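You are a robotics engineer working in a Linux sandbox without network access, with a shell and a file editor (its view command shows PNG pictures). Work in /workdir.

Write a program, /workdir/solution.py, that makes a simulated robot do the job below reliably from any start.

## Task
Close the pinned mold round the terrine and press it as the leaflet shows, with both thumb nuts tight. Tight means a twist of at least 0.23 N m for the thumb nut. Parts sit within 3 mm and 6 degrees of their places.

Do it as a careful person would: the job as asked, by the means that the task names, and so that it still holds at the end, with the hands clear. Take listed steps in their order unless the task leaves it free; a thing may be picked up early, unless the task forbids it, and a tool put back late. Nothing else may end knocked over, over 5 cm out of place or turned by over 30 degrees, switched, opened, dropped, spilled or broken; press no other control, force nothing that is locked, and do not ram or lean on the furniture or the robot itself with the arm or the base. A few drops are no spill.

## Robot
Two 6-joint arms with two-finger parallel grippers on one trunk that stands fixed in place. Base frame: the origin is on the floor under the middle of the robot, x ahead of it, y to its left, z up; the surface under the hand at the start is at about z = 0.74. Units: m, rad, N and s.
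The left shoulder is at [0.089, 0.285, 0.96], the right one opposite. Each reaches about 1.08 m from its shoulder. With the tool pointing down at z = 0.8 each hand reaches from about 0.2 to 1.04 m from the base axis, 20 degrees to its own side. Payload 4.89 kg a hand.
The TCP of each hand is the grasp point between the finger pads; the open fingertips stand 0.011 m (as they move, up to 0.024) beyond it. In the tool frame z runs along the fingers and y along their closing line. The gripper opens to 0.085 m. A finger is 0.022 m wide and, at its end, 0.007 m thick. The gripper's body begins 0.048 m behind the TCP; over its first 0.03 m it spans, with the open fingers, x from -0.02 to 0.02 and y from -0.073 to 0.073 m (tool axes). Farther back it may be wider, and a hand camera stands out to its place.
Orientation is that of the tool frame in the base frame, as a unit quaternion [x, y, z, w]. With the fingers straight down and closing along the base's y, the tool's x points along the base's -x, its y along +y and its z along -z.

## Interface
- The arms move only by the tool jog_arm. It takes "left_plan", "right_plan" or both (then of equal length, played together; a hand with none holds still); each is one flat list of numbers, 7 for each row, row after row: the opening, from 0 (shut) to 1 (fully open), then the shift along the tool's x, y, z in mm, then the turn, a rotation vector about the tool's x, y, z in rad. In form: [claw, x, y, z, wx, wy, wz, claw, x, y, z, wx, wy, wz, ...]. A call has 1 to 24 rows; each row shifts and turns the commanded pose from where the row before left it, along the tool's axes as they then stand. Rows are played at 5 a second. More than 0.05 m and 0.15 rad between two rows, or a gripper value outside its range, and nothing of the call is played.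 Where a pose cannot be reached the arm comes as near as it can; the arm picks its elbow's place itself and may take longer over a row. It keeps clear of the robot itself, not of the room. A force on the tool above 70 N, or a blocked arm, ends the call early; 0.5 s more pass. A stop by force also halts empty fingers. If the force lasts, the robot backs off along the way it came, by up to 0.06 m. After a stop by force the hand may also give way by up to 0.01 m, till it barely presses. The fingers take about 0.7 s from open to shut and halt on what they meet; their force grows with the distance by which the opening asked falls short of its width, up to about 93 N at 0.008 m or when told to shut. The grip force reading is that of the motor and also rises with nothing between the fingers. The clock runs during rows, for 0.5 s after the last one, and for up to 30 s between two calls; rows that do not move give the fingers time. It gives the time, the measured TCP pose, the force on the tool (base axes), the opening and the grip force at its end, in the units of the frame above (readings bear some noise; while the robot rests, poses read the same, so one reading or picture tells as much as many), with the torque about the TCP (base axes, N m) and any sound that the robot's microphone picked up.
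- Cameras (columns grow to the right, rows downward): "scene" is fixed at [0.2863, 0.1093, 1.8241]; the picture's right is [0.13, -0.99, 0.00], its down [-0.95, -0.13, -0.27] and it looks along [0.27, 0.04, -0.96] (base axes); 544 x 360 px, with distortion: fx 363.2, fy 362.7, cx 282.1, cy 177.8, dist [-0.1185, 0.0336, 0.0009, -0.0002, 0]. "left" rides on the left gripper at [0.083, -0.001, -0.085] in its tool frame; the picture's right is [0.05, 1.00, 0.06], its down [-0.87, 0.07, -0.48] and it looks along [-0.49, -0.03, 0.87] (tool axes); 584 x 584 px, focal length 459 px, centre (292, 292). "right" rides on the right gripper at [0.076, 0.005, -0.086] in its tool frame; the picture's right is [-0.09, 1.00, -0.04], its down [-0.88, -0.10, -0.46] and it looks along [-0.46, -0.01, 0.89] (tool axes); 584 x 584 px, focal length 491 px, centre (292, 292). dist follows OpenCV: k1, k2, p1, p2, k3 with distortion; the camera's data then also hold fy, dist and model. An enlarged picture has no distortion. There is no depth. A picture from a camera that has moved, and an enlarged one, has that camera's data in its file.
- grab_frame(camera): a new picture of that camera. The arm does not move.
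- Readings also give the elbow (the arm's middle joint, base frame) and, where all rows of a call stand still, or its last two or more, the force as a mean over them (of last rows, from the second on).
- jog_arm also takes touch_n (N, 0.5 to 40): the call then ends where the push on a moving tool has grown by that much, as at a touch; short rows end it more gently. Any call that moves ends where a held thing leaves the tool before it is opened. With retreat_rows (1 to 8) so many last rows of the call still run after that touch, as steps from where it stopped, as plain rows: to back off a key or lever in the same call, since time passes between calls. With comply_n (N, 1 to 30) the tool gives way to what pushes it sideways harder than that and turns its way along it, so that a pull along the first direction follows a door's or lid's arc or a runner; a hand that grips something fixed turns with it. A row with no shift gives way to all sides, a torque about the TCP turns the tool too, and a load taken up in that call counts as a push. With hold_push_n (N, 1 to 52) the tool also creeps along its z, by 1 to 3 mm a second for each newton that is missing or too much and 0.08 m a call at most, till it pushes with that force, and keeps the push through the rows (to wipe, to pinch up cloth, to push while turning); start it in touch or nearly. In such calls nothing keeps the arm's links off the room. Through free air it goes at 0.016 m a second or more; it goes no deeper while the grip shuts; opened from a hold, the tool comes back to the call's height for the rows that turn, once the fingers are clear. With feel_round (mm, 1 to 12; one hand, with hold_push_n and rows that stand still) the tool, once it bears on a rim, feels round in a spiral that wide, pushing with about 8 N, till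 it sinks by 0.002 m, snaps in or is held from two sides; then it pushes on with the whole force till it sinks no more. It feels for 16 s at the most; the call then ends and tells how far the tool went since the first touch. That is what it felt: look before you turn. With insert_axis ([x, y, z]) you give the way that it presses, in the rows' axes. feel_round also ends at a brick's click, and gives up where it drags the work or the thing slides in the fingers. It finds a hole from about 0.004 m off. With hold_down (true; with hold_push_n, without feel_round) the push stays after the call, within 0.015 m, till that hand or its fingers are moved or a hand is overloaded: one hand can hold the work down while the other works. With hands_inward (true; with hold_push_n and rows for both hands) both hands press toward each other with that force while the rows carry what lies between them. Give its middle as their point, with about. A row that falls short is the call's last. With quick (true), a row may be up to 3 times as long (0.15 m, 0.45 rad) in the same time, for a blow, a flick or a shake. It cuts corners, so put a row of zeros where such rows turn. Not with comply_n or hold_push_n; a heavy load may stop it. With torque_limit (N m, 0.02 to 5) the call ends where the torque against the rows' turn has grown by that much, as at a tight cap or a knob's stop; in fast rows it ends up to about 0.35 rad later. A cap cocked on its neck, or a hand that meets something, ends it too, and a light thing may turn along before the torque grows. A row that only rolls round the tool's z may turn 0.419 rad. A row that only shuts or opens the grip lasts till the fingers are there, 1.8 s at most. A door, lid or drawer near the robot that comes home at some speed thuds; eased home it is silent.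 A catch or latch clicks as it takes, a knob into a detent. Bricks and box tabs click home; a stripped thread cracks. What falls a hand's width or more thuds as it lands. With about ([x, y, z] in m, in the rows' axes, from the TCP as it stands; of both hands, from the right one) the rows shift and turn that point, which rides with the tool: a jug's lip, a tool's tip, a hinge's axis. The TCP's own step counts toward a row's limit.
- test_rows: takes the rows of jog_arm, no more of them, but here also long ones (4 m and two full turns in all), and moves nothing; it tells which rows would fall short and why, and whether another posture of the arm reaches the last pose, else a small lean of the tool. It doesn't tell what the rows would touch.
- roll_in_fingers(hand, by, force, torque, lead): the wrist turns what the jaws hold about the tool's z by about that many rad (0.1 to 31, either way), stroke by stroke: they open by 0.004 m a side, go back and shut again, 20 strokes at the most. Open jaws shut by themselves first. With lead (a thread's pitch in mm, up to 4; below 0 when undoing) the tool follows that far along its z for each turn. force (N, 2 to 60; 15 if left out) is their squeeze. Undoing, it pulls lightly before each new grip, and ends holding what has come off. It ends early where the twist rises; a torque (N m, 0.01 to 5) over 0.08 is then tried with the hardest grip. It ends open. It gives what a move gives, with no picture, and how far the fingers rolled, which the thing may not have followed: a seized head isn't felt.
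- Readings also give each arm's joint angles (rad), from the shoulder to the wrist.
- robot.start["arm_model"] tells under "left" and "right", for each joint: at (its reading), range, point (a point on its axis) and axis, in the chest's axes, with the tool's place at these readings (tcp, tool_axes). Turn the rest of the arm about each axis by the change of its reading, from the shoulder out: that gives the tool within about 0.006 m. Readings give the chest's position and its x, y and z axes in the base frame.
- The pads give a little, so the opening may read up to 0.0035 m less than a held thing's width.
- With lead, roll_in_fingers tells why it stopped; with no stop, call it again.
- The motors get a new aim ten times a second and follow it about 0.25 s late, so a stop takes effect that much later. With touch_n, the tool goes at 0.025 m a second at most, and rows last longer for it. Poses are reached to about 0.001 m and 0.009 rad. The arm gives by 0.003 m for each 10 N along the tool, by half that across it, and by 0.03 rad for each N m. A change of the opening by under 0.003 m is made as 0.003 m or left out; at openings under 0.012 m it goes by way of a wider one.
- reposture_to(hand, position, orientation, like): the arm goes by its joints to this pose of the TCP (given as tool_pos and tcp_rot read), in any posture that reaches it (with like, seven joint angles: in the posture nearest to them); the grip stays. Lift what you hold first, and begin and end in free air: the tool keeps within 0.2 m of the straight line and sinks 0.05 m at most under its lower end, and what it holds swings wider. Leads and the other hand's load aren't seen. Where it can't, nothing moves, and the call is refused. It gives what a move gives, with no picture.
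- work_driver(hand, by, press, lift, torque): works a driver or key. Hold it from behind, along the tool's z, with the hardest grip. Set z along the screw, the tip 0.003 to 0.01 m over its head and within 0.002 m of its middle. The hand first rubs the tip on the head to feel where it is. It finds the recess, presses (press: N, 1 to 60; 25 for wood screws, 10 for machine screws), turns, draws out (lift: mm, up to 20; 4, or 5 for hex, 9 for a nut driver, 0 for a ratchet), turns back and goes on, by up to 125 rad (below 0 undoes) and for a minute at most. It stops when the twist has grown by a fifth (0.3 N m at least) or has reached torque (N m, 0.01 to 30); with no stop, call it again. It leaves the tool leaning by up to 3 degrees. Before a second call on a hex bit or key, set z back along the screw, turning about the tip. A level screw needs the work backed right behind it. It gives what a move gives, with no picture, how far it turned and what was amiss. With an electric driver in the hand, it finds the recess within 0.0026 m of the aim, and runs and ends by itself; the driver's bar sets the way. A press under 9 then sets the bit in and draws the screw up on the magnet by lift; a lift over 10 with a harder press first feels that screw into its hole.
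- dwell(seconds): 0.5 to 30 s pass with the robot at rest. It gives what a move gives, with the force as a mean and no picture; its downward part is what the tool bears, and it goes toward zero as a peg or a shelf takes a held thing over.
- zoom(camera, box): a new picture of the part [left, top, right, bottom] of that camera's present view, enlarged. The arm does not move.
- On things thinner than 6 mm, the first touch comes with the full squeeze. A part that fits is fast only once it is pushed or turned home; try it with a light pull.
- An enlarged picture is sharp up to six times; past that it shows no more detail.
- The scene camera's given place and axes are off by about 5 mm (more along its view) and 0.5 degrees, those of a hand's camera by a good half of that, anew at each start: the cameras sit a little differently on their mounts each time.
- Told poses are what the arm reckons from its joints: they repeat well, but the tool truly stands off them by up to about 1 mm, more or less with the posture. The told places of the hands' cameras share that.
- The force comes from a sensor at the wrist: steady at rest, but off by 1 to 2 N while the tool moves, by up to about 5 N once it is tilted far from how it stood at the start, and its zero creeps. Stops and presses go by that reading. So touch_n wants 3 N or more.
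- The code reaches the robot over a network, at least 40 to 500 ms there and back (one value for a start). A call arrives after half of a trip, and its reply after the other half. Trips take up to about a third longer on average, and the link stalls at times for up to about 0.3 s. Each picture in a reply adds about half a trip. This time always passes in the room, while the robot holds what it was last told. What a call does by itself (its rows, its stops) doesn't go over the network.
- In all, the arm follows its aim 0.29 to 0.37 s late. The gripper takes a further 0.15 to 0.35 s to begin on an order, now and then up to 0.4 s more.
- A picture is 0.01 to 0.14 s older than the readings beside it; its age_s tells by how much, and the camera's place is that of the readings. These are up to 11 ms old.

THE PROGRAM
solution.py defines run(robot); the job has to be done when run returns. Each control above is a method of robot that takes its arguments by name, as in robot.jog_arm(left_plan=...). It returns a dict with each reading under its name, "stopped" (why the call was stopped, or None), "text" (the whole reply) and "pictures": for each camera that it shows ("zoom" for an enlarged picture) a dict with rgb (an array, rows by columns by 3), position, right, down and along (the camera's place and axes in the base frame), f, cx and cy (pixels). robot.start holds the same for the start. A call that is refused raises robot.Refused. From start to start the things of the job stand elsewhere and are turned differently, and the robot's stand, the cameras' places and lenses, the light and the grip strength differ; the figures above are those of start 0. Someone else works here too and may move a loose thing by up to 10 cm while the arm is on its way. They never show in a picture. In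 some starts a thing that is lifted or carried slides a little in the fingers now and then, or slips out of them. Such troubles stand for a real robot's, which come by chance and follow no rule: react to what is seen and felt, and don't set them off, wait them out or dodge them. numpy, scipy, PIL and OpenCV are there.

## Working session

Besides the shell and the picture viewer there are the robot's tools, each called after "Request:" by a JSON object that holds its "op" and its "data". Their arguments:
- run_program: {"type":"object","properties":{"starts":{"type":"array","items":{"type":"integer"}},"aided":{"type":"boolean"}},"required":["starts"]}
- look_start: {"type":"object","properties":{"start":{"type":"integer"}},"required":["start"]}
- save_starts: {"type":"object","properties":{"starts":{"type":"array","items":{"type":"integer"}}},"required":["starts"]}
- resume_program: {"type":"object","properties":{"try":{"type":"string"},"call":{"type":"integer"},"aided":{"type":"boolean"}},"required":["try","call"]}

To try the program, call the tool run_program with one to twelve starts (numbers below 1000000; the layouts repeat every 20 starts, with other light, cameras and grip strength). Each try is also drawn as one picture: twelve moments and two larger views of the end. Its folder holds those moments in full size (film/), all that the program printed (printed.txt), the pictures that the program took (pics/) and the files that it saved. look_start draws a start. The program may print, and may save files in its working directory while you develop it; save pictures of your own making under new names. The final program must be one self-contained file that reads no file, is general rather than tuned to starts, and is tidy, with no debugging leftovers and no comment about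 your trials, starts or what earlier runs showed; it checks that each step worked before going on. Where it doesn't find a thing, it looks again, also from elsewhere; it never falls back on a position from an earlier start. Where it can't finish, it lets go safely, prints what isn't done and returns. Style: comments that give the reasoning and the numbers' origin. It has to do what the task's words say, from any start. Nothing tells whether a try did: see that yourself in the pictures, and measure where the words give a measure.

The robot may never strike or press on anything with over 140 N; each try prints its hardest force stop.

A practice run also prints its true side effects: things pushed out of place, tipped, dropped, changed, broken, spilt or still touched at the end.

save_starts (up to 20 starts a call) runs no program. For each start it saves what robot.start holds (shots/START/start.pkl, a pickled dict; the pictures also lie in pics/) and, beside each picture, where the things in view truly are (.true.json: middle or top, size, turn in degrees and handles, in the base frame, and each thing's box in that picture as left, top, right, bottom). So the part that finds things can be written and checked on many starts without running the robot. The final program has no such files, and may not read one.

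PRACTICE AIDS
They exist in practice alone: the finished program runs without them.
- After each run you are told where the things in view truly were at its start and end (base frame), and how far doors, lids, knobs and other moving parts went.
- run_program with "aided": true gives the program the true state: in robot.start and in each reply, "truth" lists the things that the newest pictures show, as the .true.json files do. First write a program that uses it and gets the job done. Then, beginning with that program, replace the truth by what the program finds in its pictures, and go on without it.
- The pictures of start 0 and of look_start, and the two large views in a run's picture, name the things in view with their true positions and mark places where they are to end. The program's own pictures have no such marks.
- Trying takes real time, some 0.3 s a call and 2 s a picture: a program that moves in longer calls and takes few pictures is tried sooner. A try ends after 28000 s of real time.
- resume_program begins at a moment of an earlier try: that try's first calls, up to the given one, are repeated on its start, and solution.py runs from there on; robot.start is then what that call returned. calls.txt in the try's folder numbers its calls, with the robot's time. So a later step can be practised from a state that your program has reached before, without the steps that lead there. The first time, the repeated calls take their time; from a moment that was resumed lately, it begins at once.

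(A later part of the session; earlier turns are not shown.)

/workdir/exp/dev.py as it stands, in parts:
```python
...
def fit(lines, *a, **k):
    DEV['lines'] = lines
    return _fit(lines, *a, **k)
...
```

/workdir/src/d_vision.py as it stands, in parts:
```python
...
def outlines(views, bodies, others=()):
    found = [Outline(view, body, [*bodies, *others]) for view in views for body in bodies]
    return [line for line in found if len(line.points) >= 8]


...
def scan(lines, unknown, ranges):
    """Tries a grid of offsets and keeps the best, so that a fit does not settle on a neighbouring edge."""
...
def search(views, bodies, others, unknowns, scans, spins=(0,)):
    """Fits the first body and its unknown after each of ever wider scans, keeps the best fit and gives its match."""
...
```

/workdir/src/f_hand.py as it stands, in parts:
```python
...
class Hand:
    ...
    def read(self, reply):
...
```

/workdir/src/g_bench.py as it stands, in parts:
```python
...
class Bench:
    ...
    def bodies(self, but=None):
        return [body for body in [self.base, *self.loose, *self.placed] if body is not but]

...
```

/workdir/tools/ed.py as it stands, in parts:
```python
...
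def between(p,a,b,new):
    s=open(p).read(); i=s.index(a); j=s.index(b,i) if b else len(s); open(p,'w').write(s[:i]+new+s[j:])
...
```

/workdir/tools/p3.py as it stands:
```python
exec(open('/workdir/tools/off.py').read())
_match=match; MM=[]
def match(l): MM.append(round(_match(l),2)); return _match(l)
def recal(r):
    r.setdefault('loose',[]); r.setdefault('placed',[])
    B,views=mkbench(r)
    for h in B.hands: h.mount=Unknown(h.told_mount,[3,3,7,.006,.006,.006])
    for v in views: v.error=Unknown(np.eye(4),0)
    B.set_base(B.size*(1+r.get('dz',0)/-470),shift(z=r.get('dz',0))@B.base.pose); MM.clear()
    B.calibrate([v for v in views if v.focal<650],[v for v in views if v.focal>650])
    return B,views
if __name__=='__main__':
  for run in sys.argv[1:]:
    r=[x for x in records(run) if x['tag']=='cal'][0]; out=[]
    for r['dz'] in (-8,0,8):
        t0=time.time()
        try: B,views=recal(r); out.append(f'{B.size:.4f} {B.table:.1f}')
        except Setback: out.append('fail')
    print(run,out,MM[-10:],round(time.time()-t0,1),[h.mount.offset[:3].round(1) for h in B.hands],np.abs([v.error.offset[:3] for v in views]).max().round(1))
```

```bash
cd /workdir && cat src/e_chart.py src/f_hand.py src/g_bench.py
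```

```text
# ---------------------------------------------------------------------------
# Searching the table
# ---------------------------------------------------------------------------

class Chart:
    """Pictures laid onto level planes. The edges that lie in a plane fall together from all views."""

    WAYS = 12

    def __init__(self, views, middle, half, cell):
        self.views, self.low, self.cell = views, np.subtract(middle, half), cell
        self.size = tuple(int(2 * side / cell) for side in np.broadcast_to(half, 2))
        self.layers = {}

    def layer(self, z):
        """For each direction, how strong an edge lies within a cell of each place, at every second cell."""
        if z not in self.layers:
            total, count = np.zeros((*self.size[::-1], 2), np.float32), np.float32(0.1)
            for view in self.views:
                tone, seen = view.flattened(shift(*self.low, z), self.cell, self.size)
                cv2.accumulate(edges_of(slopes_of(tone)), total, seen)
                count = count + seen
            angles = 2 * np.pi * np.arange(self.WAYS) / self.WAYS
            along = [-cv2.transform(total, np.array([[np.cos(angle), np.sin(angle)]])) / count for angle in angles]
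            self.layers[z] = [cv2.dilate(np.maximum(edges, 0), None)[::2, ::2].copy() for edges in along]
        return self.layers[z]

    def marks(self, z):
        """The places of the clear edges in a plane."""
        return self.low + 2 * self.cell * np.argwhere(np.max(self.layer(z), 0) > 0.65)[:, ::-1]

    def candidates(self, body, table, count):
        """The poses, best first, in which most of an upright body's rims lie on edges."""
        radius = norm(body.rims(10)[0][:, :2]).max()
        points, along = body.rims(max(radius / 12, 3))
        pad = int(radius / self.cell / 2) + 2
        heights = 4 * np.round((table + points[:, 2]) / 4)
        layers = {z: [np.pad(edges, pad) for edges in self.layer(z)] for z in set(heights)}
        rows, columns = self.layer(heights[0])[0].shape
        best, yaws = np.zeros((2, rows, columns), np.float32)
        for yaw in np.arange(0, 2 * np.pi / (SYMMETRY[body.kind] or 100), 2 * self.cell / radius):
            cells = pad + np.round(apply(turn(z=yaw), points)[:, :2] / self.cell / 2).astype(int)
            ways = np.round((np.arctan2(along[:, 1], along[:, 0]) + yaw) / np.pi * self.WAYS).astype(int)
            votes = np.zeros_like(best)
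            for (column, row), z, way in zip(cells, heights, ways % self.WAYS):
                votes += layers[z][way][row:row + rows, column:column + columns]
            yaws[votes > best] = yaw
            best = np.maximum(best, votes)
        found = []
        for _ in range(count):
            _, votes, _, cell = cv2.minMaxLoc(best)
            pose = shift(*(self.low + 2 * self.cell * np.array(cell)), table) @ turn(z=yaws[cell[::-1]])
            found.append((votes / len(points), pose))
            cv2.circle(best, cell, int(6 / self.cell), 0, -1)
        return found


def relief(first, second, table):
    """Points on whatever stands on the table, from two pictures taken side by side at one height."""
    eyes = first.now()[:3, 3], second.now()[:3, 3]
    apart, height = eyes[1] - eyes[0], eyes[0][2] - table
    plane = shift(*eyes[0][:2], table) @ turn(z=np.arctan2(apart[1], apart[0])) @ shift(-500, -420)
    (left, seen), (right, also_seen) = (view.flattened(plane, 1.0, (940, 840)) for view in (first, second))
    # On the table's plane a point shifts by more the higher it is; the floor shifts the other way.
    matcher = cv2.StereoSGBM_create(-40, 144, 5, 200, 1600, 1, 0, 15, 150, 1)
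    images = [np.uint8(np.clip(128 + 90 * (tone - tone[seen & also_seen > 0].mean(0)), 0, 255)) for tone in (left, right)]
    parallax = matcher.compute(*images) / 16
    rows, columns = np.nonzero((parallax > 2) & (seen > 0) & (norm(slopes_of(left)[0]) > EDGE / 2))
    keep = also_seen[rows, columns - np.int32(parallax[rows, columns])] > 0
    rows, columns = rows[keep], columns[keep]
    share = (parallax / (parallax + norm(apart) + 1e-9))[rows, columns, None]
    return (1 - share) * apply(plane, np.stack([columns, rows, 0 * rows], 1)) + share * eyes[0]


# ---------------------------------------------------------------------------
# Moving
# ---------------------------------------------------------------------------

FULL_OPENING = 85.0
BLOCKED = 100.0


class Setback(Exception):
    """Something did not go as planned; the step may be tried again."""


class Hand:
    """One arm with its gripper and its camera."""

    def __init__(self, robot, name):
        self.robot, self.name, self.side = robot, name, 1 if name == "left" else -1
        start = robot.start
        self.shoulder = 1000 * (np.array(start["chest position"]) + start["arm_model"][name]["point"][0])
        # The load is what the fingers hold, with its pose in the tool frame.
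        self.asked, self.load = FULL_OPENING, None
        self.read(start)
        self.told_mount = inverse(self.pose) @ camera_pose(start["pictures"][name])
        # The task gives a hand camera's error as about 3 mm, more along its view, and 0.3 degrees.
        self.mount = Unknown(self.told_mount, [3, 3, 7, 0.006, 0.006, 0.006])

    def read(self, reply):
        self.pose = shift(*1000 * np.array(reply[f"{self.name}_tool_pos"]))
        self.pose[:3, :3] = Rotation.from_quat(reply[f"{self.name}_tcp_rot"]).as_matrix()
        self.opening = 1000 * reply[f"{self.name}_opening"]
        self.stopped = reply["stopped"] or ""
        # The thinnest part, a wall, keeps the fingers over 3 mm apart.
        if self.load and self.opening < 1.5:
            lost, self.load = self.load, None
            raise Setback(f"the {lost.kind} slipped out of the fingers")
        return reply

    def body(self, pose=None, opening=None):
        shapes = hand_shapes(self.opening if opening is None else opening, self.told_mount[:3, 3])
        return Body("hand", shapes, self.pose if pose is None else pose)

    # The lengths in the next two methods are those of robot.start["arm_model"]: the wrist lies
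    # 242 mm behind the TCP, 134 mm beside the arm's plane and 100 mm beyond the forearm's end.
    def azimuth(self, pose):
        wrist = apply(pose, [0, 0, -242]) - self.shoulder
        return np.arctan2(wrist[1], wrist[0]) + self.side * np.arcsin(min(134 / norm(wrist[:2]), 1))

    def wrist_joints(self, pose):
        azimuth, last = self.azimuth(pose), apply(pose, [0, 0, -242])
        across = np.array([-np.sin(azimuth), np.cos(azimuth), 0])
        middle = last - 100 * unit(np.cross(pose[:3, 2], across))
        return np.array([middle + 134 * self.side * across, middle, last])

    def reaches(self, pose):
        """A quick check that keeps a little short of the stretched arm (817 mm) and the wrist's stop (3.05 rad)."""
        forearm_end = apply(turn(z=-self.azimuth(pose)), self.wrist_joints(pose)[0] - self.shoulder)
        return forearm_end[0] > 150 and norm(forearm_end) < 803 and abs(self.winding(pose)) < 2.9

    def winding(self, pose):
        """The tool's turn about the vertical, counted from the arm's plane."""
        upright = pose @ DOWN
        return wrap(np.arctan2(upright[1, 0] - upright[0, 1], upright[0, 0] + upright[1, 1]) - self.azimuth(pose))

    def way(self, start, goal, step, swing):
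        """Poses on the straight line, at most step mm and swing rad apart, that never turn through the wrist's stop."""

        def numbers(pose):
            heading = self.azimuth(pose) + self.winding(pose)
            return np.array([*pose[:3, 3], *rotvec(pose @ DOWN @ turn(z=-heading))[:2], heading])

        first, last = numbers(start), numbers(goal)
        for count in itertools.count(int(max(norm(last[:3] - first[:3]) / step, norm(last[3:] - first[3:]) / swing)) + 2):
            poses = [shift(*at[:3]) @ turn(*at[3:5]) @ turn(z=at[5]) @ DOWN for at in np.linspace(first, last, count)]
            if all(norm(rotvec(inverse(before) @ after)) <= swing for before, after in zip(poses, poses[1:])):
                return poses[1:]

    def rows(self, goals, step, swing):
        rows, last = [], self.pose
        for goal in goals:
            for pose in self.way(last, goal, step, swing):
                move, last = inverse(last) @ pose, pose
                rows.append([self.asked / FULL_OPENING, *move[:3, 3], *rotvec(move)])
        return rows

    def plan(self, rows):
        return {f"{self.name}_plan": [float(number) for row in rows for number in row]}

    def play(self, rows, **options):
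        """Plays the rows, 24 to a call, and tells whether they all ran."""
        for first in range(0, len(rows), 24):
            if self.read(self.robot.jog_arm(**self.plan(rows[first:first + 24]), **options))["stopped"]:
                return False
        return True

    def move(self, goals, step, swing, **options):
        """Tells whether the whole way ran. A light grip is at times reported as lost, so the next look decides that."""
        for _ in range(8):
            if self.play(self.rows(goals, step, swing), **options) or "left the tool" not in self.stopped:
                break
            goals = goals[-1:]
        return not self.stopped

    def go(self, pose, step=48.0):
        """Moves through free air."""
        for _ in range(3):
            if not self.move([pose], step, 0.148):
                raise Setback(f"the {self.name} hand was stopped: {self.stopped}")
            if norm(self.pose[:3, 3] - pose[:3, 3]) < 5:
                return
        raise Setback(f"the {self.name} arm fell short")

    def feel(self, *poses, step, force):
        """Moves until the push has grown by a force, and tells whether it did."""
        return not self.move(poses, step, 0.04, touch_n=force)

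    def approach(self, *poses):
        """Moves near things, where nothing should be in the way but a touch must do no harm."""
        if self.feel(*poses, step=5, force=6):
            raise Setback(f"the {self.name} hand met something on its way")

    def open_to(self, opening):
        self.asked = float(np.clip(opening, 0, FULL_OPENING))
        for _ in range(4):
            if self.play([[self.asked / FULL_OPENING, 0, 0, 0, 0, 0, 0]] * 2):
                break

    def look(self, point=None, radius=None):
        """A picture without distortion: all that the camera sees, or what lies within a radius of a point."""
        picture = self.robot.start["pictures"][self.name]
        size = np.array(np.shape(picture["rgb"])[1::-1])
        box = [0, 0, *size]
        if point is not None:
            seen = apply(inverse(self.pose @ self.mount()), point)
            half = min(radius * picture["f"] / seen[2], size.min() / 2)
            middle = np.clip(seen[:2] / seen[2] * picture["f"] + size / 2, half, size - half)
            box = [*(middle - half), *(middle + half)]
        return View(self.robot.zoom(camera=self.name, box=[int(side) for side in box])["pictures"]["zoom"], self)

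    def aimed(self, point, heading, slant, distance):
        """The pose whose camera looks at a point from the side that heading names, slant rad off the vertical."""
        mount = self.mount()
        turned = turn(z=heading + np.pi) @ DOWN @ turn(y=-np.arcsin(mount[0, 2]) - slant)
        return shift(*(point - apply(turned @ mount, [0, 0, distance]))) @ turned

    def crowding(self, pose, opening, points):
        """A cost that grows as the hand, coming straight down, passes closer to any of the points."""
        # The wrist's joints are about 65 mm in radius; only a leaning hand brings them low.
        for joint in self.wrist_joints(pose):
            if np.any(norm(points[points[:, 2] > joint[2] - 75, :2] - joint[:2]) < 75):
                return BLOCKED
        body, cost = self.body(pose, opening), 0
        points = points[(norm(points[:, :2] - pose[:2, 3]) < 250) & (points[:, 2] > pose[2, 3] - 80)]
        for gap, price in ((10, 0.3), (5, 0.7), (2.5, 2), (1, 6), (0, BLOCKED)):
            points = points[body.lands_on(points, gap)]
            if not len(points):
                break
            cost = price
        return cost


# ---------------------------------------------------------------------------
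# What stands on the table, and how the hands get about over it
# ---------------------------------------------------------------------------

# Large parts come first: a small one is not looked for on them, where their holes would pass for it.
STOCK = {"bar": 1, "plate": 1, "terrine": 1, "rack": 1, "long wall": 2, "short wall": 2, "pin": 4, "nut": 2, "spacer": 2}
# The patch of the table that the arms reach, as its middle and half its sides.
PATCH = (650, 0), (450, 660)
# Below this match an outline has only found the chance edges of other things.
FOUND = 0.4
DISCORD = np.array([1, 1, 1, 0.001, 0.001, 0.002])


class Bench:
    def __init__(self, robot):
        self.hands = [Hand(robot, "left"), Hand(robot, "right")]
        self.size, self.shapes, self.table = 1.0, make_shapes(1.0), 740.0
        self.base, self.loose, self.placed = None, [], []
        # Points on the things that are no parts of the press, on flat things' edges, and where parts have stood.
        self.clutter, self.marks, self.stands = np.zeros((0, 3)), None, []
        self.surveys, self.discord = 0, None

    def other(self, hand):
        return self.hands[hand is self.hands[0]]

    def bodies(self, but=None):
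        return [body for body in [self.base, *self.loose, *self.placed] if body is not but]

    def obstacles(self, but=None):
        """Points on the upper edges of all that a hand must not touch."""
        edges = [apply(body.now(), body.edges(body.now()[:3, 3] + [0, 0, 5000], 3)[0]) for body in self.bodies(but)]
        return np.vstack([self.clutter, *edges])

    def aloft(self, hand, pose, extra=0):
        """The pose above, where the hand and its load clear the studs by 20 mm, drawn in as far as the arm needs."""
        hanging = pose[2, 3] - apply(pose @ hand.load.pose, hand.load.corners())[:, 2].min() if hand.load else 0
        rise = max(self.table + STUD_TOP * self.size + 20 + max(hanging, 30) + extra - pose[2, 3], 0)
        inward = unit(hand.shoulder[:2] - pose[:2, 3])
        return max((shift(*way * inward, rise) @ pose for way in range(0, 200, 5)), key=hand.reaches)

    def travel(self, hand, goal):
        """Up and across to above a goal, by a higher way if tall things stand near the low one."""

        def bumps(pose):
            return (hand.crowding(shift(z=-15) @ pose, hand.asked, self.clutter) > 0
                    or hand.load and hand.load.at(shift(z=-15) @ pose @ hand.load.pose).lands_on(self.clutter, 15).any())

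        for extra in (0, 50, 100, 150):
            route = [self.aloft(hand, pose, extra) for pose in (hand.pose, goal)]
            if not any(bumps(pose) for pose in hand.way(*route, 30, 0.3)):
                break
        for pose in [*route, self.aloft(hand, goal)]:
            if np.abs(apply(pose - hand.pose, 100 * np.eye(3))).max() > 3:
                hand.go(pose)

    def lookout(self, hand):
        """Where a free hand watches from: on its own side, square to the mold, aimed so high that it sees over its fingers."""
        middle, square = apply(self.base.pose, [0, 0, 150]), yaw_of(self.base.pose) + np.pi / 2
        headings = sorted(hand.side * np.radians(np.arange(55, 130, 10)), key=lambda way: abs(wrap(way - square, np.pi)))
        return max((hand.aimed(middle, heading, 1.1, 470) for heading in headings), key=hand.reaches)

    def watch(self, hand):
        # The watching arm's readings are off by up to 1 mm against those of the working one.
        pose, self.discord = self.lookout(hand), Unknown(np.eye(4), DISCORD)
        if norm(pose[:3, 3] - hand.pose[:3, 3]) > 30:
            hand.asked = FULL_OPENING
            self.travel(hand, pose)

    def sweep(self):
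        """Pairs of pictures from 470 mm over the table, which overlap by half. The far ones lean out to take in tall things."""
        # Each new survey looks from a little elsewhere.
        aside = (0, -40, 40)[self.surveys % 3]
        self.surveys += 1

        def station(hand, x, y):
            camera = shift(x + aside, hand.side * (y + aside), self.table + 470) @ turn(y=-0.25 * (x > 700))
            return camera @ hand.aimed(np.zeros(3), -hand.side * np.pi / 2, 0, 0)

        for hand in sorted(self.hands, key=lambda hand: -hand.side * hand.pose[1, 3]):
            hand.asked = FULL_OPENING
            self.travel(hand, station(hand, 400, 420))
        views = []
        for hand, (x, y), half in itertools.product(
                self.hands, ((600, 420), (790, 420), (790, 140), (600, 140), (400, 140), (400, 420)), (17, -17)):
            hand.go(station(hand, x + half, y - half))
            views.append(hand.look())
        return views

    def find_base(self, views):
        """On a coarse chart, since at first neither its size, the table's height nor the cameras' errors are known."""
        chart, options = Chart(views, *PATCH, 4), []
        for size in (self.size,) if self.base else (0.94, 1.0, 1.06):
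            base = Body("base", make_shapes(size)["base"], None)
            for votes, pose in chart.candidates(Body("base", base.shapes[:2], None), self.table, 3):
                place = Unknown(pose, [10, 10, 1, 0, 0, 0.1] if self.base else [10, 10, 10, 0, 0, 0.1, 0.03])
                lines = outlines(views, [base.at(place)])
                if lines:
                    fit(lines, [place], (8, 8, 6, 6, 4, 4, 3, 2))
                    score, grown = votes + match(lines), size * (1 + place.offset[6])
                    place.offset[6] = 0
                    options.append((score, grown, place()))
        return max(options, key=lambda option: option[0])[1:]

    def circle_base(self):
        """Views of the base from all round: steep ones that also show the finger pads, and flat ones."""
        middle, steep, flat = apply(self.base.pose, [0, 0, 50]), [], []
        for hand in self.hands:
            self.watch(self.other(hand))
            for heading in (3.6, 0.5):
                poses = [hand.aimed(middle, hand.side * heading, slant, 430) for slant in (0.4, 0.2, 0, -0.2)]
                self.travel(hand, max(poses, key=hand.reaches))
                steep.append(hand.look())
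            flat.append(self.other(hand).look(middle, 190))
            self.watch(hand)
        return steep, flat

    def calibrate(self, steep, flat):
        """Fits the base, its size and both cameras' mounts."""
        views, mounts = steep + flat, [hand.mount for hand in self.hands]
        for mount in mounts:
            pads = [Outline(view, view.pads(), []) for view in steep]
            scan(pads, mount, {0: 6, 1: 6, 2: 12})
            fit(pads, [mount])
        # Each view first finds the base by itself; tied to the others too early, it could settle one edge off.
        for view in views:
            view.error = Unknown(np.eye(4), [10, 10, 10, 0.02, 0.02, 0.02], shift(z=450))
            search([view], [self.base], [], [view.error], [{0: play, 1: play, 2: 2 * play} for play in (6, 15)])
        base = Unknown(self.base.pose, [10, 10, 10, 0.001, 0.001, 0.1, 0.03])
        for play in (3, 1, 0.4):
            for view in views:
                view.error.spread[:6] = [play] * 3 + [play / 600] * 3
            lines = outlines(views, [self.base.at(base)]) + [Outline(view, view.pads(), []) for view in steep]
            fit(lines, [base, *mounts, *(view.error for view in views)], (2, 1.5, 1, 0.8))
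        if min(match([line]) for line in lines) < FOUND:
            self.base = None
            for mount in mounts:
                mount.offset[:] = 0
            raise Setback("the base of the press was not found")
        size, base.offset[6] = self.size * (1 + base.offset[6]), 0
        self.set_base(size, base())

    def set_base(self, size, pose):
        self.size, self.shapes, self.table = size, make_shapes(size), pose[2, 3]
        self.base = Body("base", self.shapes["base"], pose)

    def refine(self, part, views, play):
        """Moves a loose part's pose onto its pictures, by up to play mm, and gives its outlines."""
        # The terrine and the plate may rest on the edge of a board, and pins lean in their rack.
        rise, tilt = {"terrine": (2.5, 0.05), "plate": (2.5, 0.05), "pin": (1.5, 0.02)}.get(part.kind, (1.5, 0.003))
        spin = 0.1 if SYMMETRY[part.kind] else 0
        pose = Unknown(part.pose, [play, play, rise, tilt, tilt, spin], shift(z=part.corners()[:, 2].max() / 2))
        scan(outlines(views, [part.at(pose)], self.bodies(part)), pose,
             {0: play, 1: play, 5: play / 100} if spin else {0: play, 1: play})
        lines = outlines(views, [part.at(pose)], self.bodies(part))
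        fit(lines, [pose])
        part.pose = pose()
        return lines

    def find_parts(self, views):
        chart, known, self.loose = Chart(views, *PATCH, 1.4), self.loose, []
        for kind, count in STOCK.items():
            count -= sum(body.kind == kind for body in self.placed)
            model = Body(kind, self.shapes[kind], None)
            poses = [body.pose for body in known if body.kind == kind]
            if kind == "pin":
                poses += [rack.pose @ shift(self.size * x, 0, self.size * RACK_FLOOR)
                          for rack in self.loose if rack.kind == "rack" for x in RACK_HOLES]
            elif count:
                poses += [pose for board in (0, 8) for _, pose in chart.candidates(model, self.table + board, count + 2)]
            parts = [model.at(pose) for pose in poses]
            scores = {part: match(self.refine(part, views, 2.5)) for part in parts}
            for part in sorted(parts, key=scores.get, reverse=True):
                if count and scores[part] > FOUND and self.has_room(part):
                    self.loose.append(part)
                    count -= 1
        self.marks = np.vstack([chart.marks(4 * np.round(self.table / 4) + board) for board in (0, 8)])
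        self.stands = self.stands or [body.now()[:2, 3] for body in self.bodies()]

    def has_room(self, part):
        """Whether most of a part lies clear of the bodies found before it."""
        points = apply(part.pose, part.rims(4)[0])
        covered = np.any([body.hides(points, points + [0, 0, 1], 2) for body in self.bodies()], 0)
        return covered.mean() < 0.3

    def find_clutter(self, views):
        points = np.vstack([relief(first, second, self.table) for first, second in zip(views[::2], views[1::2])])
        # A true edge fills a 6 mm cell with points and goes on in the cells beside it; a false match stands alone.
        cells, counts = np.unique(np.round(points / 6), axis=0, return_counts=True)
        points = 6 * cells[counts >= 8]
        for body in self.bodies():
            points = points[~body.hides(points, points + [0, 0, 1000], 18)]
        self.clutter = points[KDTree(points).query_ball_point(points, 20, return_length=True) >= 6]

    def survey(self):
        views, first = self.sweep(), self.base is None
        self.set_base(*self.find_base(views[::2]))
        if first:
            self.find_clutter(views)
            self.calibrate(*self.circle_base())
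        self.find_parts(views[::2])
        self.find_clutter(views)

    def bare_places(self, part):
        """The roomiest places in easy reach. Halfway between two things there is surely table."""
        places = [shift(*(first + second) / 2, self.table) for first, second in itertools.combinations(self.stands, 2)]
        places = [place for place in places if any(hand.reaches(place @ shift(80) @ DOWN) for hand in self.hands)]
        middles, radius = np.array(places)[:, :2, 3], norm(part.corners()[:, :2]).max()
        # The fingers want 30 mm more room from what stands up; a handful of marks is only grain.
        room = np.minimum(KDTree(self.obstacles()[:, :2]).query(middles)[0] - 30, KDTree(self.marks).query(middles, 30)[0][:, -1])
        return [places[index] for index in np.argsort(-room)[:3] if room[index] > radius]

    def examine(self, hand, part, pose, scans, spins=(0,)):
        """Finds the base, and a part in the hand or on the base, in the same two pictures, so that errors cancel."""
        views = [hand.look(), self.other(hand).look(apply(self.base.pose, [0, 0, 85]), 180 * self.size)]
        hand.pose, views[1].error = views[0].tool, self.discord
        level = shift(*self.base.pose[:2, 3], self.table) @ turn(z=yaw_of(self.base.pose))
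        base = Unknown(level, [2, 2, 0.7, 0.0007, 0.0007, 0.02])
        bodies = [part.at(lambda: (views[0].tool if hand.load else base()) @ pose()), self.base.at(base)]
        others = [body for body in self.placed if body is not part] + [hand.body()]
        scans_of_base = [{0: play, 1: play, 5: play / 150} for play in (2, 12)]
        if search(views, bodies[1:], others + bodies[:1], [base, self.discord], scans_of_base) < FOUND:
            raise Setback("the base is not where it was")
        if search(views, bodies, others, [pose, base, self.discord], scans, spins) < 0.75 * FOUND:
            raise Setback(f"the {part.kind} is not where it should be")
        # While the watching arm rests, its error changes little.
        self.base.pose, self.discord = base(), Unknown(self.discord(), 0.3 * DISCORD)
        return pose()
```

```bash
cd /workdir && cat exp/dev.py tools/sm.py tools/lg.sh tools/ed.py tools/rp.py
```

```text
# ======================= DEV OVERLAY (never in the final file) =======================
import pickle, time, traceback
np.set_printoptions(precision=2, suppress=True, linewidth=200)
KINDS = {'terrine press base': 'base', 'pork terrine': 'terrine', 'long mold wall': 'long wall', 'short mold wall': 'short wall',
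         'mold pin': 'pin', 'pressing plate': 'plate', 'press bar': 'bar', 'press spacer': 'spacer', 'thumb nut': 'nut'}
DEV = dict(n=0, t=0, truth=None, log=open('log.txt', 'w'), lines=[], pics=[], goal=np.eye(4), r=None)
def log(*a):
    print(f"[{DEV['t']:6.1f} #{DEV['n']}]", *a, file=DEV['log'], flush=True)
def p6(T):
    return f"{T[:3, 3].round(1)} {(rotvec(T) * 1000).round(0)}"
class Spy:
    def __init__(s, robot): s._r = robot; s.start = robot.start; s.Refused = robot.Refused
    def __getattr__(s, name):
        def call(**kw):
            try: r = getattr(s._r, name)(**kw)
            except s.Refused as e:
                log('REFUSED', name, e); raise
            DEV['n'] += 1; DEV['t'] = r.get('t', DEV['t'])
            if 'left_wrist_force' in r: DEV['r'] = r
            if r.get('truth'): DEV['truth'] = r['truth']
            if name == 'zoom':
                DEV['pic'] = dict(n=DEV['n'], pic=dict(r['pictures']['zoom'], rgb=None), truth=r.get('truth'))
            if r.get('stopped') and 'as much as was asked' not in r['stopped']: log('  STOP', name, r['stopped'])
            extra = [l for l in r['text'].split('\n') if not l.startswith(('t:', 'left_', 'right_', 'chest', 'left joints', 'right joints')) and l != 'every row is in reach' and l != r.get('stopped')]
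            if extra and name != 'zoom': log('  TEXT', name, ' | '.join(extra)[:400])
            return r
        return call
def wrapm(cls, name, after=None, before=None):
    f = getattr(cls, name)
    def g(self, *a, **k):
        b = before(self, *a, **k) if before else None
        t0 = time.process_time(); r = None
        try:
            r = f(self, *a, **k)
            return r
        finally:
            DEV['cpu'] = time.process_time() - t0
            try:
                if after: after(self, r, b, *a, **k)
            except Exception: log('DEVERR', traceback.format_exc()[-300:])
    setattr(cls, name, g)
wrapm(Setback, '__init__', lambda s, r, b, *a: log('SETBACK', *a))
def drawv(view, lines):
    im = np.clip(view.rgb[..., ::-1] * min(1.6, 120 / np.median(view.rgb)), 0, 255).astype(np.uint8).copy()
    for l in lines:
        if l.view is view:
            for p, w in zip(l.pixels(), l.support()):
                cv2.circle(im, tuple(int(q) for q in np.round(p * 8)), 6, (0, 255, 0) if w > 0.4 else (0, 0, 255), -1, cv2.LINE_AA, 3)
    return im
_fit = fit
def fit(lines, *a, **k):
    DEV['lines'] = lines
    return _fit(lines, *a, **k)
_match = match
def match(lines):
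    m = _match(lines); DEV.setdefault('m', []).append(round(m, 2)); return m
def vrec(v): return dict(v.rec, h=v.hand.name, opening=v.opening, told=v.hand.told_mount, mount=v.hand.mount(), error=v.error())
def record(**k):
    with open('rec.pkl', 'ab') as f: pickle.dump(k, f)
def _vi(s, r, b, pic, hand): s.rec = DEV['pic']; s.rgb = np.ascontiguousarray(pic['rgb'], np.uint8)
wrapm(View, '__init__', _vi)
wrapm(Bench, '__init__', lambda s, *a: DEV.update(job=s))
def snap(tag, views=None, **more):
    draw = views is None
    views = views or list(dict.fromkeys(l.view for l in DEV['lines'])); J = DEV['job']
    record(tag=tag, n=DEV['n'], views=[vrec(v) for v in views], size=J.size, table=J.table, base=J.base.pose if J.base else None,
           bodies=[(b.kind, b.now()) for b in dict.fromkeys(l.body for l in DEV['lines'])], mounts=[h.mount() for h in J.hands], told=[h.told_mount for h in J.hands],
           placed=[(b.kind, b.now()) for b in J.placed], loose=[(b.kind, b.now()) for b in J.loose], **more)
    if views and draw:
        cv2.imwrite(f"o{DEV['n']:03d}_{tag.replace(' ', '')}.jpg", np.hstack([cv2.resize(drawv(v, DEV['lines']), (584, 584)) for v in views[:6]]))
def matches():
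    return ' '.join(f"{l.body.kind[:2]}{len(l.points)}:{_match([l]):.2f}" for l in DEV['lines'])
def force(h): return np.array(DEV['r'][h.name + '_wrist_force']).round(1)
def _moved(self, r, b, *poses, **k):
    e = poses[-1].copy(); d = self.pose @ inverse(e); d[:3, 3] = self.pose[:3, 3] - e[:3, 3]
    log('   ', 'feel' if 'force' in k else 'go', self.name[0], self.pose[:3, 3].round(0), 'err', p6(d), 'F', force(self), 'w', round(self.opening, 1), 'TOUCH' if r else '')
wrapm(Hand, 'go', _moved); wrapm(Hand, 'feel', _moved)
wrapm(Hand, 'open_to', lambda s, r, b, w: log('    open_to', round(w, 1), '->', round(s.opening, 1), 'F', force(s)))
def _cal(s, r, b, *a):
    log('CAL size', round(s.size, 4), 'base', p6(s.base.pose), [h.mount.offset[:3] for h in s.hands], matches()); snap('cal')
wrapm(Bench, 'calibrate', _cal)
wrapm(Bench, 'sweep', lambda s, r, b: DEV.update(sweep=r))
def _sv(s, r, b):
    log('SURVEY', len(s.loose), 'loose', len(s.clutter), 'clutter', 'cpu', round(DEV['cpu']), ' '.join(f'{p.kind[:5]}{p.pose[:3, 3].round(0) - [0, 0, round(s.table)]}' for p in s.loose)); snap('survey', DEV.pop('sweep'), clutter=s.clutter)
wrapm(Bench, 'survey', _sv)
def _co(s):
    DEV['goal'] = s.goal
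    log('CHOOSE', s.part.kind, s.part.pose[:3, 3].round(0), s.hand.name, 'lean', round(180 - np.degrees(tilt_of(s.grip.tool))), 'at', s.grip.tool[:3, 3].round(0), 'goal', s.goal[:3, 3].round(0))
wrapm(Transfer, 'take', None, _co)
def _ref(s, r, b, *a, **k):
    part = s.part
    log('  confirm', part.kind, p6(inverse(b) @ part.pose), 'z', round(part.pose[2, 3] - s.bench.table, 1), matches()); snap('r' + part.kind, before=b)
wrapm(Transfer, 'confirm', _ref, lambda s, *a, **k: s.part.pose.copy())
def _exa(s, r, b, hand, part, pose, *a):
    r = pose() if r is None else r
    d = pose.after @ inverse(b[1]) @ r @ inverse(pose.after)
    log('  measure' if hand.load else '  INSPECT', part.kind, 'dbase', p6(inverse(b[0]) @ s.base.pose), 'dpart', p6(d),
        'OFF', p6(inverse(s.base.pose @ DEV['goal']) @ (hand.pose if hand.load else s.base.pose) @ r), matches(), DEV['m'][:5])
    snap(('m' if hand.load else 'i') + part.kind, before=b, after=r, pivot=inverse(pose.after), spread=pose.spread, goal=DEV['goal'])
def _exb(s, hand, part, pose, *a):
    DEV['m'] = []; return s.base.pose.copy(), pose()
wrapm(Bench, 'examine', _exa, _exb)
wrapm(Transfer, 'lower', lambda s, r, b, *a: log('   lowered', a, np.array(s.held_off())))
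wrapm(Transfer, 'start_thread', lambda s, r, b, *a: log('   THREAD', r, np.array(s.held_off())))
_tighten = tighten
def tighten(bench, kind, seat):
    DEV['goal'] = seat; log('TIGHTEN'); return _tighten(bench, kind, seat)
_run = run
def run(robot):
    try: _run(Spy(robot))
    except Exception:
        log(traceback.format_exc()); print(traceback.format_exc()[-400:])
    print('time', DEV['t'], 'calls', DEV['n'])
import sys,re
for run in sys.argv[1:]:
    out=[]; 
    for l in open(f'/workdir/runs/{run}/log.txt'):
        m=re.match(r'\[ *([\d.]+) #(\d+)\] *(.*)',l)
        if not m: continue
        n,t=m[2],m[3]
        if t.startswith('CHOOSE'):
            k=re.match(r'CHOOSE (\w\w\w).*?\] (l|r)\w+ lean (\d+)',t); out.append(f'{k[1]}{k[2].upper()}{k[3] if k[3]!="0" else ""}')
        elif t.startswith('lowered'): out[-1]+='v'
        elif t.startswith('measure'): out[-1]+='.'
        elif t.startswith('SETBACK'): out.append(f'<#{n} {t[8:60]}>')
        elif t.startswith('SURVEY'): out.append('S'+t.split()[1])
        elif t.startswith('TIGHTEN'): out.append('T')
        elif t.startswith('TEXT roll'): out[-1]+='!' if 'rose' in t else 'r'
        elif 'heard' in t: out.append(f'(#{n} '+t.split('heard: ')[1][:12]+')')
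        elif t.startswith(('REFUSED','DEVERR')): out.append(f'#{n}'+t[:7])
    print(run,' '.join(out))
#!/bin/bash
# lg.sh run from to [grep-v pattern]
awk -v a=$2 -v b=$3 '{n=$0; sub(/^[^#]*#/,"",n); sub(/\].*/,"",n); if (n+0>=a && n+0<=b) print}' /workdir/runs/$1/log.txt | sed -e 's/; the commanded pose.*//' -e 's/stopped in //' -e 's/the force on the tool changed by as much as was asked/touch/' -e 's/  */ /g' -e 's/\[ /[/g' -e 's/\. / /g' -e 's/\.\]/]/g' -e 's/^\[[0-9.]* /[/' | grep -Ev "${4:-XXXX}"
def sub(p,old,new):
    s=open(p).read(); assert s.count(old)==1,(p,old,s.count(old)); open(p,'w').write(s.replace(old,new))
def between(p,a,b,new):
    s=open(p).read(); i=s.index(a); j=s.index(b,i) if b else len(s); open(p,'w').write(s[:i]+new+s[j:])
A,GE,P,V,C,H,G,J=['/workdir/src/'+n+'.py' for n in 'a_head b_geom c_parts d_vision e_chart f_hand g_bench h_job'.split()]
D='/workdir/exp/dev.py'
"""Replays the examine records of runs with the present source."""
__name__='x'
exec(open('/workdir/tools/p3.py').read())
def p6(T): return f"{T[:3, 3].round(1)} {(rotvec(T) * 1000).round(0).astype(int)}".replace('  ',' ').replace('  ',' ')
_search=search; SC=[]
def search(*a,**k):
    s=_search(*a,**k); SC.append(round(s,2)); return s
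_fit=fit; LAST={}
def fit(lines,*a,**k): LAST['lines']=lines; return _fit(lines,*a,**k)
def replay(run,want=lambda r:True,recalib=True):
    R=records(run); C=recal([x for x in R if x['tag']=='cal'][0])[0] if recalib else None; disc=None; basep=None
    for r in R:
        if r['tag'][0] in 'rs': disc=None
        if r['tag'][0] not in 'mi' or not want(r): continue
        B,views=mkbench(r); kind=r['tag'][1:]
        if C:
            for h,c in zip(B.hands,C.hands): h.mount=c.mount
            B.set_base(C.size,r['before'][0]); B.table=C.table
        B.base.pose=r['before'][0]
        hand=views[0].hand; hand.look=lambda *a:views[0]; B.other(hand).look=lambda *a:views[1]; hand.opening=views[0].opening
        B.discord=disc or Unknown(np.eye(4),DISCORD); part=Body(kind,B.shapes[kind],r['before'][1]); SC.clear()
        B.placed=[b for b in B.placed if not(b.kind==kind and norm(b.pose[:2,3]-(B.base.pose@r['goal'])[:2,3])<10)]
        try:
            if r['tag'][0]=='m':
                gs=[Grip(B.size,h,hd,l) for h in HOLDS[kind] for hd in h[-1] for l in LEANS]
                g=min(gs,key=lambda g:norm(rotvec(part.pose@g.tool))*50+norm((part.pose@g.tool)[:3,3]))
                if kind=='terrine': w=hand.opening/2+float(os.environ.get('W',0)); b=part.shapes[0]; part.shapes=[Box([b.low[0],-w,0],[b.high[0],w,b.high[2]],b.radius,False)]
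                hand.load=part; T=Transfer(B,hand,part,g,r['goal']); T.measure()
                out='nom '+p6(inverse(g.pinch)@part.pose@g.tool@g.pinch); off=inverse(B.base.pose@r['goal'])@hand.pose@part.pose; old=inverse(r['base']@r['goal'])@hand.pose@r['after']
            else:
                T=Transfer(B,hand,part,None,r['goal']); seat=T.inspect(r['before'][1]) if r['spread'][3] or kind!='nut' else B.examine(hand,part,Unknown(r['before'][1],[.5,.5,3,0,0,1]),[{2:2},{2:16}],np.radians(range(-30,30,10)))
                out=''; off=inverse(r['goal'])@seat; old=inverse(r['goal'])@r['after']
            print(run[-2:],r['n'],r['tag'],out,'off',p6(off),'vs old',(off[:3,3]-old[:3,3]).round(1),SC)
        except Setback as e: print(run[-2:],r['n'],r['tag'],'SETBACK',e,SC)
        disc=B.discord
        if os.environ.get('DRAW'): cv2.imwrite(f'/workdir/v/r{r["n"]}.png',np.hstack([draw(v,LAST['lines'],1.5) for v in views]))
if sys.argv[0].endswith('rp.py'):
    import re
    for run in sys.argv[2:]: replay(run,lambda r:re.search(sys.argv[1],f"{r['tag']}#{r['n']}"),run<'015')
```

```bash
cd /workdir && ls runs | tail -8; tools/lg.sh 015_start46 60 90 | cut -c1-230; grep -h "measure" runs/015_*/log.txt | python3 -c "
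import sys,re,collections
d=collections.defaultdict(list)
for l in sys.stdin:
    k=re.search(r'measure (.*) dbase',l)[1]; m=eval(l[l.rindex('['):]); d[k].append(max(m[2:] or [0]))
for k,v in d.items(): print(k,len(v),sorted(v)[:8], sorted(v)[len(v)//2])
"
```

```text
014_start26
014_start27
015_start42
015_start46
015_start48
015_start49
015_start52
015_start57
[#60] go l [727 191 1092] err [-0.7 0 0.1] [-3 -5 4] F [0.7 1 -0.9] w 85.1 
[#62] go r [476 -13 1104] err [-0.9 -0.3 0.9] [-4 -3 -2] F [0 0.5 -0.1] w 85.1 
[#65] go r [630 -107 1103] err [0.5 -0.7 -0.7] [3 5 1] F [0.4 1.2 0 ] w 85.1 
[#68] go r [722 -309 1091] err [-0.6 1.6 -0.6] [3 -5 -1] F [-0.4 0.6 0.9] w 85.1 
[#68] CAL size 1.0376 base [558.5 -58.5 743.5] [1 1 1619] [array([-1.26, 0.53, 2.56]), array([2.13, 1.02, 0.13])] ba885:0.69 ba884:0.70 ba889:0.60 ba884:0.64 ba889:0.69 ba893:0.64 pa147:0.89 pa147:0.91 pa135:0.84 pa135:0.86
[#68] SURVEY 16 loose 3606 clutter cpu 28 bar[691 10 0] plate[652 -405 0] terri[797 -428 2] rack[748 -92 0] long [518 243 0] long [614 227 0] short[689 321 0] short[338 -6 1] pin[749 -72 6] pin[749 -30 6] pin[749 -155 6] pin[749 -
[#68] CHOOSE terrine [797 -428 745] right lean 0 at [-0 0 35] goal [0 0 17]
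[#69] go r [799 -430 941] err [0.5 -0.3 0.2] [0 3 2] F [0.4 0.2 0 ] w 85.1 
[#70] confirm terrine [0.9 -0.4 -0.2] [-12 -17 10] z 1.3 te116:0.69
[#71] feel r [799 -430 836] err [-0.3 -0.2 0.3] [-2 -3 -6] F [1 0.7 0.2] w 85.1 
[#72] confirm terrine [0.6 -0.2 -0.7] [-3 -15 -3] z 0.6 te116:0.67 te176:0.69
[#73] feel r [799 -430 778] err [-0.3 -0.7 -0.9] [4 1 6] F [1 0.6 0.4] w 85.1 
[#74] open_to 56.7 -> 58.4 F [1 1 0.1]
[#75] go r [799 -430 838] err [-0.1 -0.5 -0.6] [2 0 -0] F [1.6 0.7 -5 ] w 57.9 
[#76] go r [799 -430 946] err [0.6 0.8 0.2] [-0 0 0] F [0.1 0.6 -4.4] w 57.9 
[#77] go r [559 -58 944] err [0.5 0.5 -0.8] [-4 0 -1] F [0 0.7 -4.3] w 57.9 
[#79] SETBACK the terrine is not where it should be
[#79] measure terrine dbase [0 0 0] [0 -0 -0] dpart [0.4 0.1 5 ] [-1 -129 -5] OFF [4.4 0.3 145.3] [3 -129 4] te101:0.27 ba13:0.35 te110:0.03 ba870:0.72 [0.72, 0.72, 0.08, 0.08, 0.14]
[#80] go r [799 -430 947] err [0.1 -0.4 1.2] [0 -2 -5] F [0.8 1 -4.4] w 57.9 
[#82] feel r [798 -431 803] err [-0.9 -1.5 12.8] [-2 -2 8] F [0.2 0.6 -4.7] w 57.9 TOUCH
[#83] open_to 67.2 -> 67.2 F [0.7 0.8 -0.5]
[#84] go r [798 -431 942] err [0.3 -0.1 0.8] [0 -2 -0] F [0.2 0.9 -0.3] w 67.2 
[#85] go r [354 -416 1104] err [-0.1 1.9 0.1] [0 -0 -6] F [0.4 0.5 -0.6] w 85.1 
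[#87] go l [358 420 1106] err [0.4 0.5 0.2] [1 2 1] F [1.2 0.7 0.4] w 85.1 
[#88] go l [575 401 1105] err [0.4 -1.1 -0.5] [5 8 -3] F [1.2 0.8 0.3] w 85.1 
[#90] go l [540 436 1106] err [-0.9 0 0.1] [-3 -9 0] F [0.9 0.8 0.4] w 85.1 Traceback (most recent call last):
  File "<string>", line 5, in <module>
    k=re.search(r'measure (.*) dbase',l)[1]; m=eval(l[l.rindex('['):]); d[k].append(max(m[2:] or [0]))
      ~~~~~~~~~~~~~~~~~~~~~~~~~~~~~~~~~~^^^
TypeError: 'NoneType' object is not subscriptable
```

```bash
cd /workdir && cat > /tmp/e.py <<'EOF'
exec(open('/workdir/tools/ed.py').read())
between(V,'\n\n\ndef search(',None,'''

def search(views, bodies, others, unknowns, scans, turns=((0, 0, 0),)):
    """Fits the first body and its unknown from each turn, after each of ever wider scans; keeps the best and gives its match."""
    starts, results = [unknown.offset for unknown in unknowns], []
    for (rank, ranges), turned in itertools.product(enumerate(scans), turns):
        for unknown, start in zip(unknowns, starts):
            unknown.offset = start.copy()
        unknowns[0].offset[3:6] += turned
        scan(outlines(views, bodies[:1], bodies[1:] + others), unknowns[0], ranges)
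        lines = outlines(views, bodies, others)
        fit(lines, unknowns)
        # A wider scan has more chance edges to pick from, so it has to do clearly better.
        score = match([line for line in lines if line.body is bodies[0]]) - 0.025 * rank
        results.append((score, [unknown.offset for unknown in unknowns]))
    score, offsets = max(results, key=lambda result: result[0])
    for unknown, offset in zip(unknowns, offsets):
        unknown.offset = offset
    return score
''')
EOF
python3 /tmp/e.py; grep -h " measure " runs/015_*/log.txt | python3 -c "
import sys,re,collections
d=collections.defaultdict(list)
for l in sys.stdin:
    k=re.search(r'measure (.*) dbase',l)
    if not k: continue
    m=eval(l[l.rindex('['):]); d[k[1]].append(max(m[2:] or [0]))
for k,v in d.items(): print(k,len(v),sorted(v)[:8], sorted(v)[len(v)//2])
"; tools/sm.py 2>/dev/null; python3 tools/sm.py 015_start42 015_start46 015_start48 015_start57
```

```text
terrine 15 [0.14, 0.64, 0.69, 0.72, 0.74, 0.74, 0.74, 0.76] 0.76
long wall 52 [0.57, 0.59, 0.6, 0.6, 0.6, 0.6, 0.61, 0.61] 0.65
short wall 17 [0.59, 0.59, 0.61, 0.61, 0.61, 0.63, 0.63, 0.63] 0.64
pin 38 [0.56, 0.57, 0.58, 0.58, 0.59, 0.59, 0.59, 0.6] 0.67
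plate 9 [0.69, 0.69, 0.71, 0.72, 0.72, 0.73, 0.73, 0.74] 0.72
bar 8 [0.86, 0.87, 0.87, 0.88, 0.9, 0.9, 0.9, 0.91] 0.9
spacer 27 [0.55, 0.58, 0.61, 0.62, 0.63, 0.63, 0.63, 0.64] 0.66
nut 16 [0.63, 0.66, 0.66, 0.67, 0.68, 0.69, 0.71, 0.72] 0.73
015_start42 S16 terR..v lonL..v lonL..v shoR20..v S12 shoL20 shoR20..v pinR..v pinR..v pinR...v pinR10..v plaR..v barR..v spaL..v spaR..v nutR..v nutL..v Tr! Tr!
015_start46 S16 terR <#79 the terrine is not where it should be>. S16 terR..v lonL...v lonL...v shoL10..v shoR10..v pinR..v pinR..v pinR...v pinR...v plaR <#346 the plate is not where it was> S7 plaR...v barR..v spaL..v spaR..v nutL..v nutR..v Tr! Tr!
015_start48 S16 terR..v lonL...v lonL..v shoL10..v shoL10...v pinR..v pinR...v pinR..v pinR..v plaR..v barL..v spaL..v.v.v.v.v.v.v.v.v.v <#383 the spacer does not go in> S5 spaL..v spaL..v nutR <#498 the nut slipped out of the fingers> S3 nutR..v nutL..v Trr! Trr!
015_start57 S16 terR...v lonL...v lonL...v shoL10..v shoL10..v pinR..v.v pinR..v pinR..v pinR...v plaR <#277 the plate is not where it was> S7 plaR..v barR..v spaL..v spaR10 <#401 the spacer is not where it was> S4 spaR10..v nutR..v nutL10 (#514 thud) <#514 the nut slipped out of the fingers> S2 nutR..v Tr! Tr!
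```

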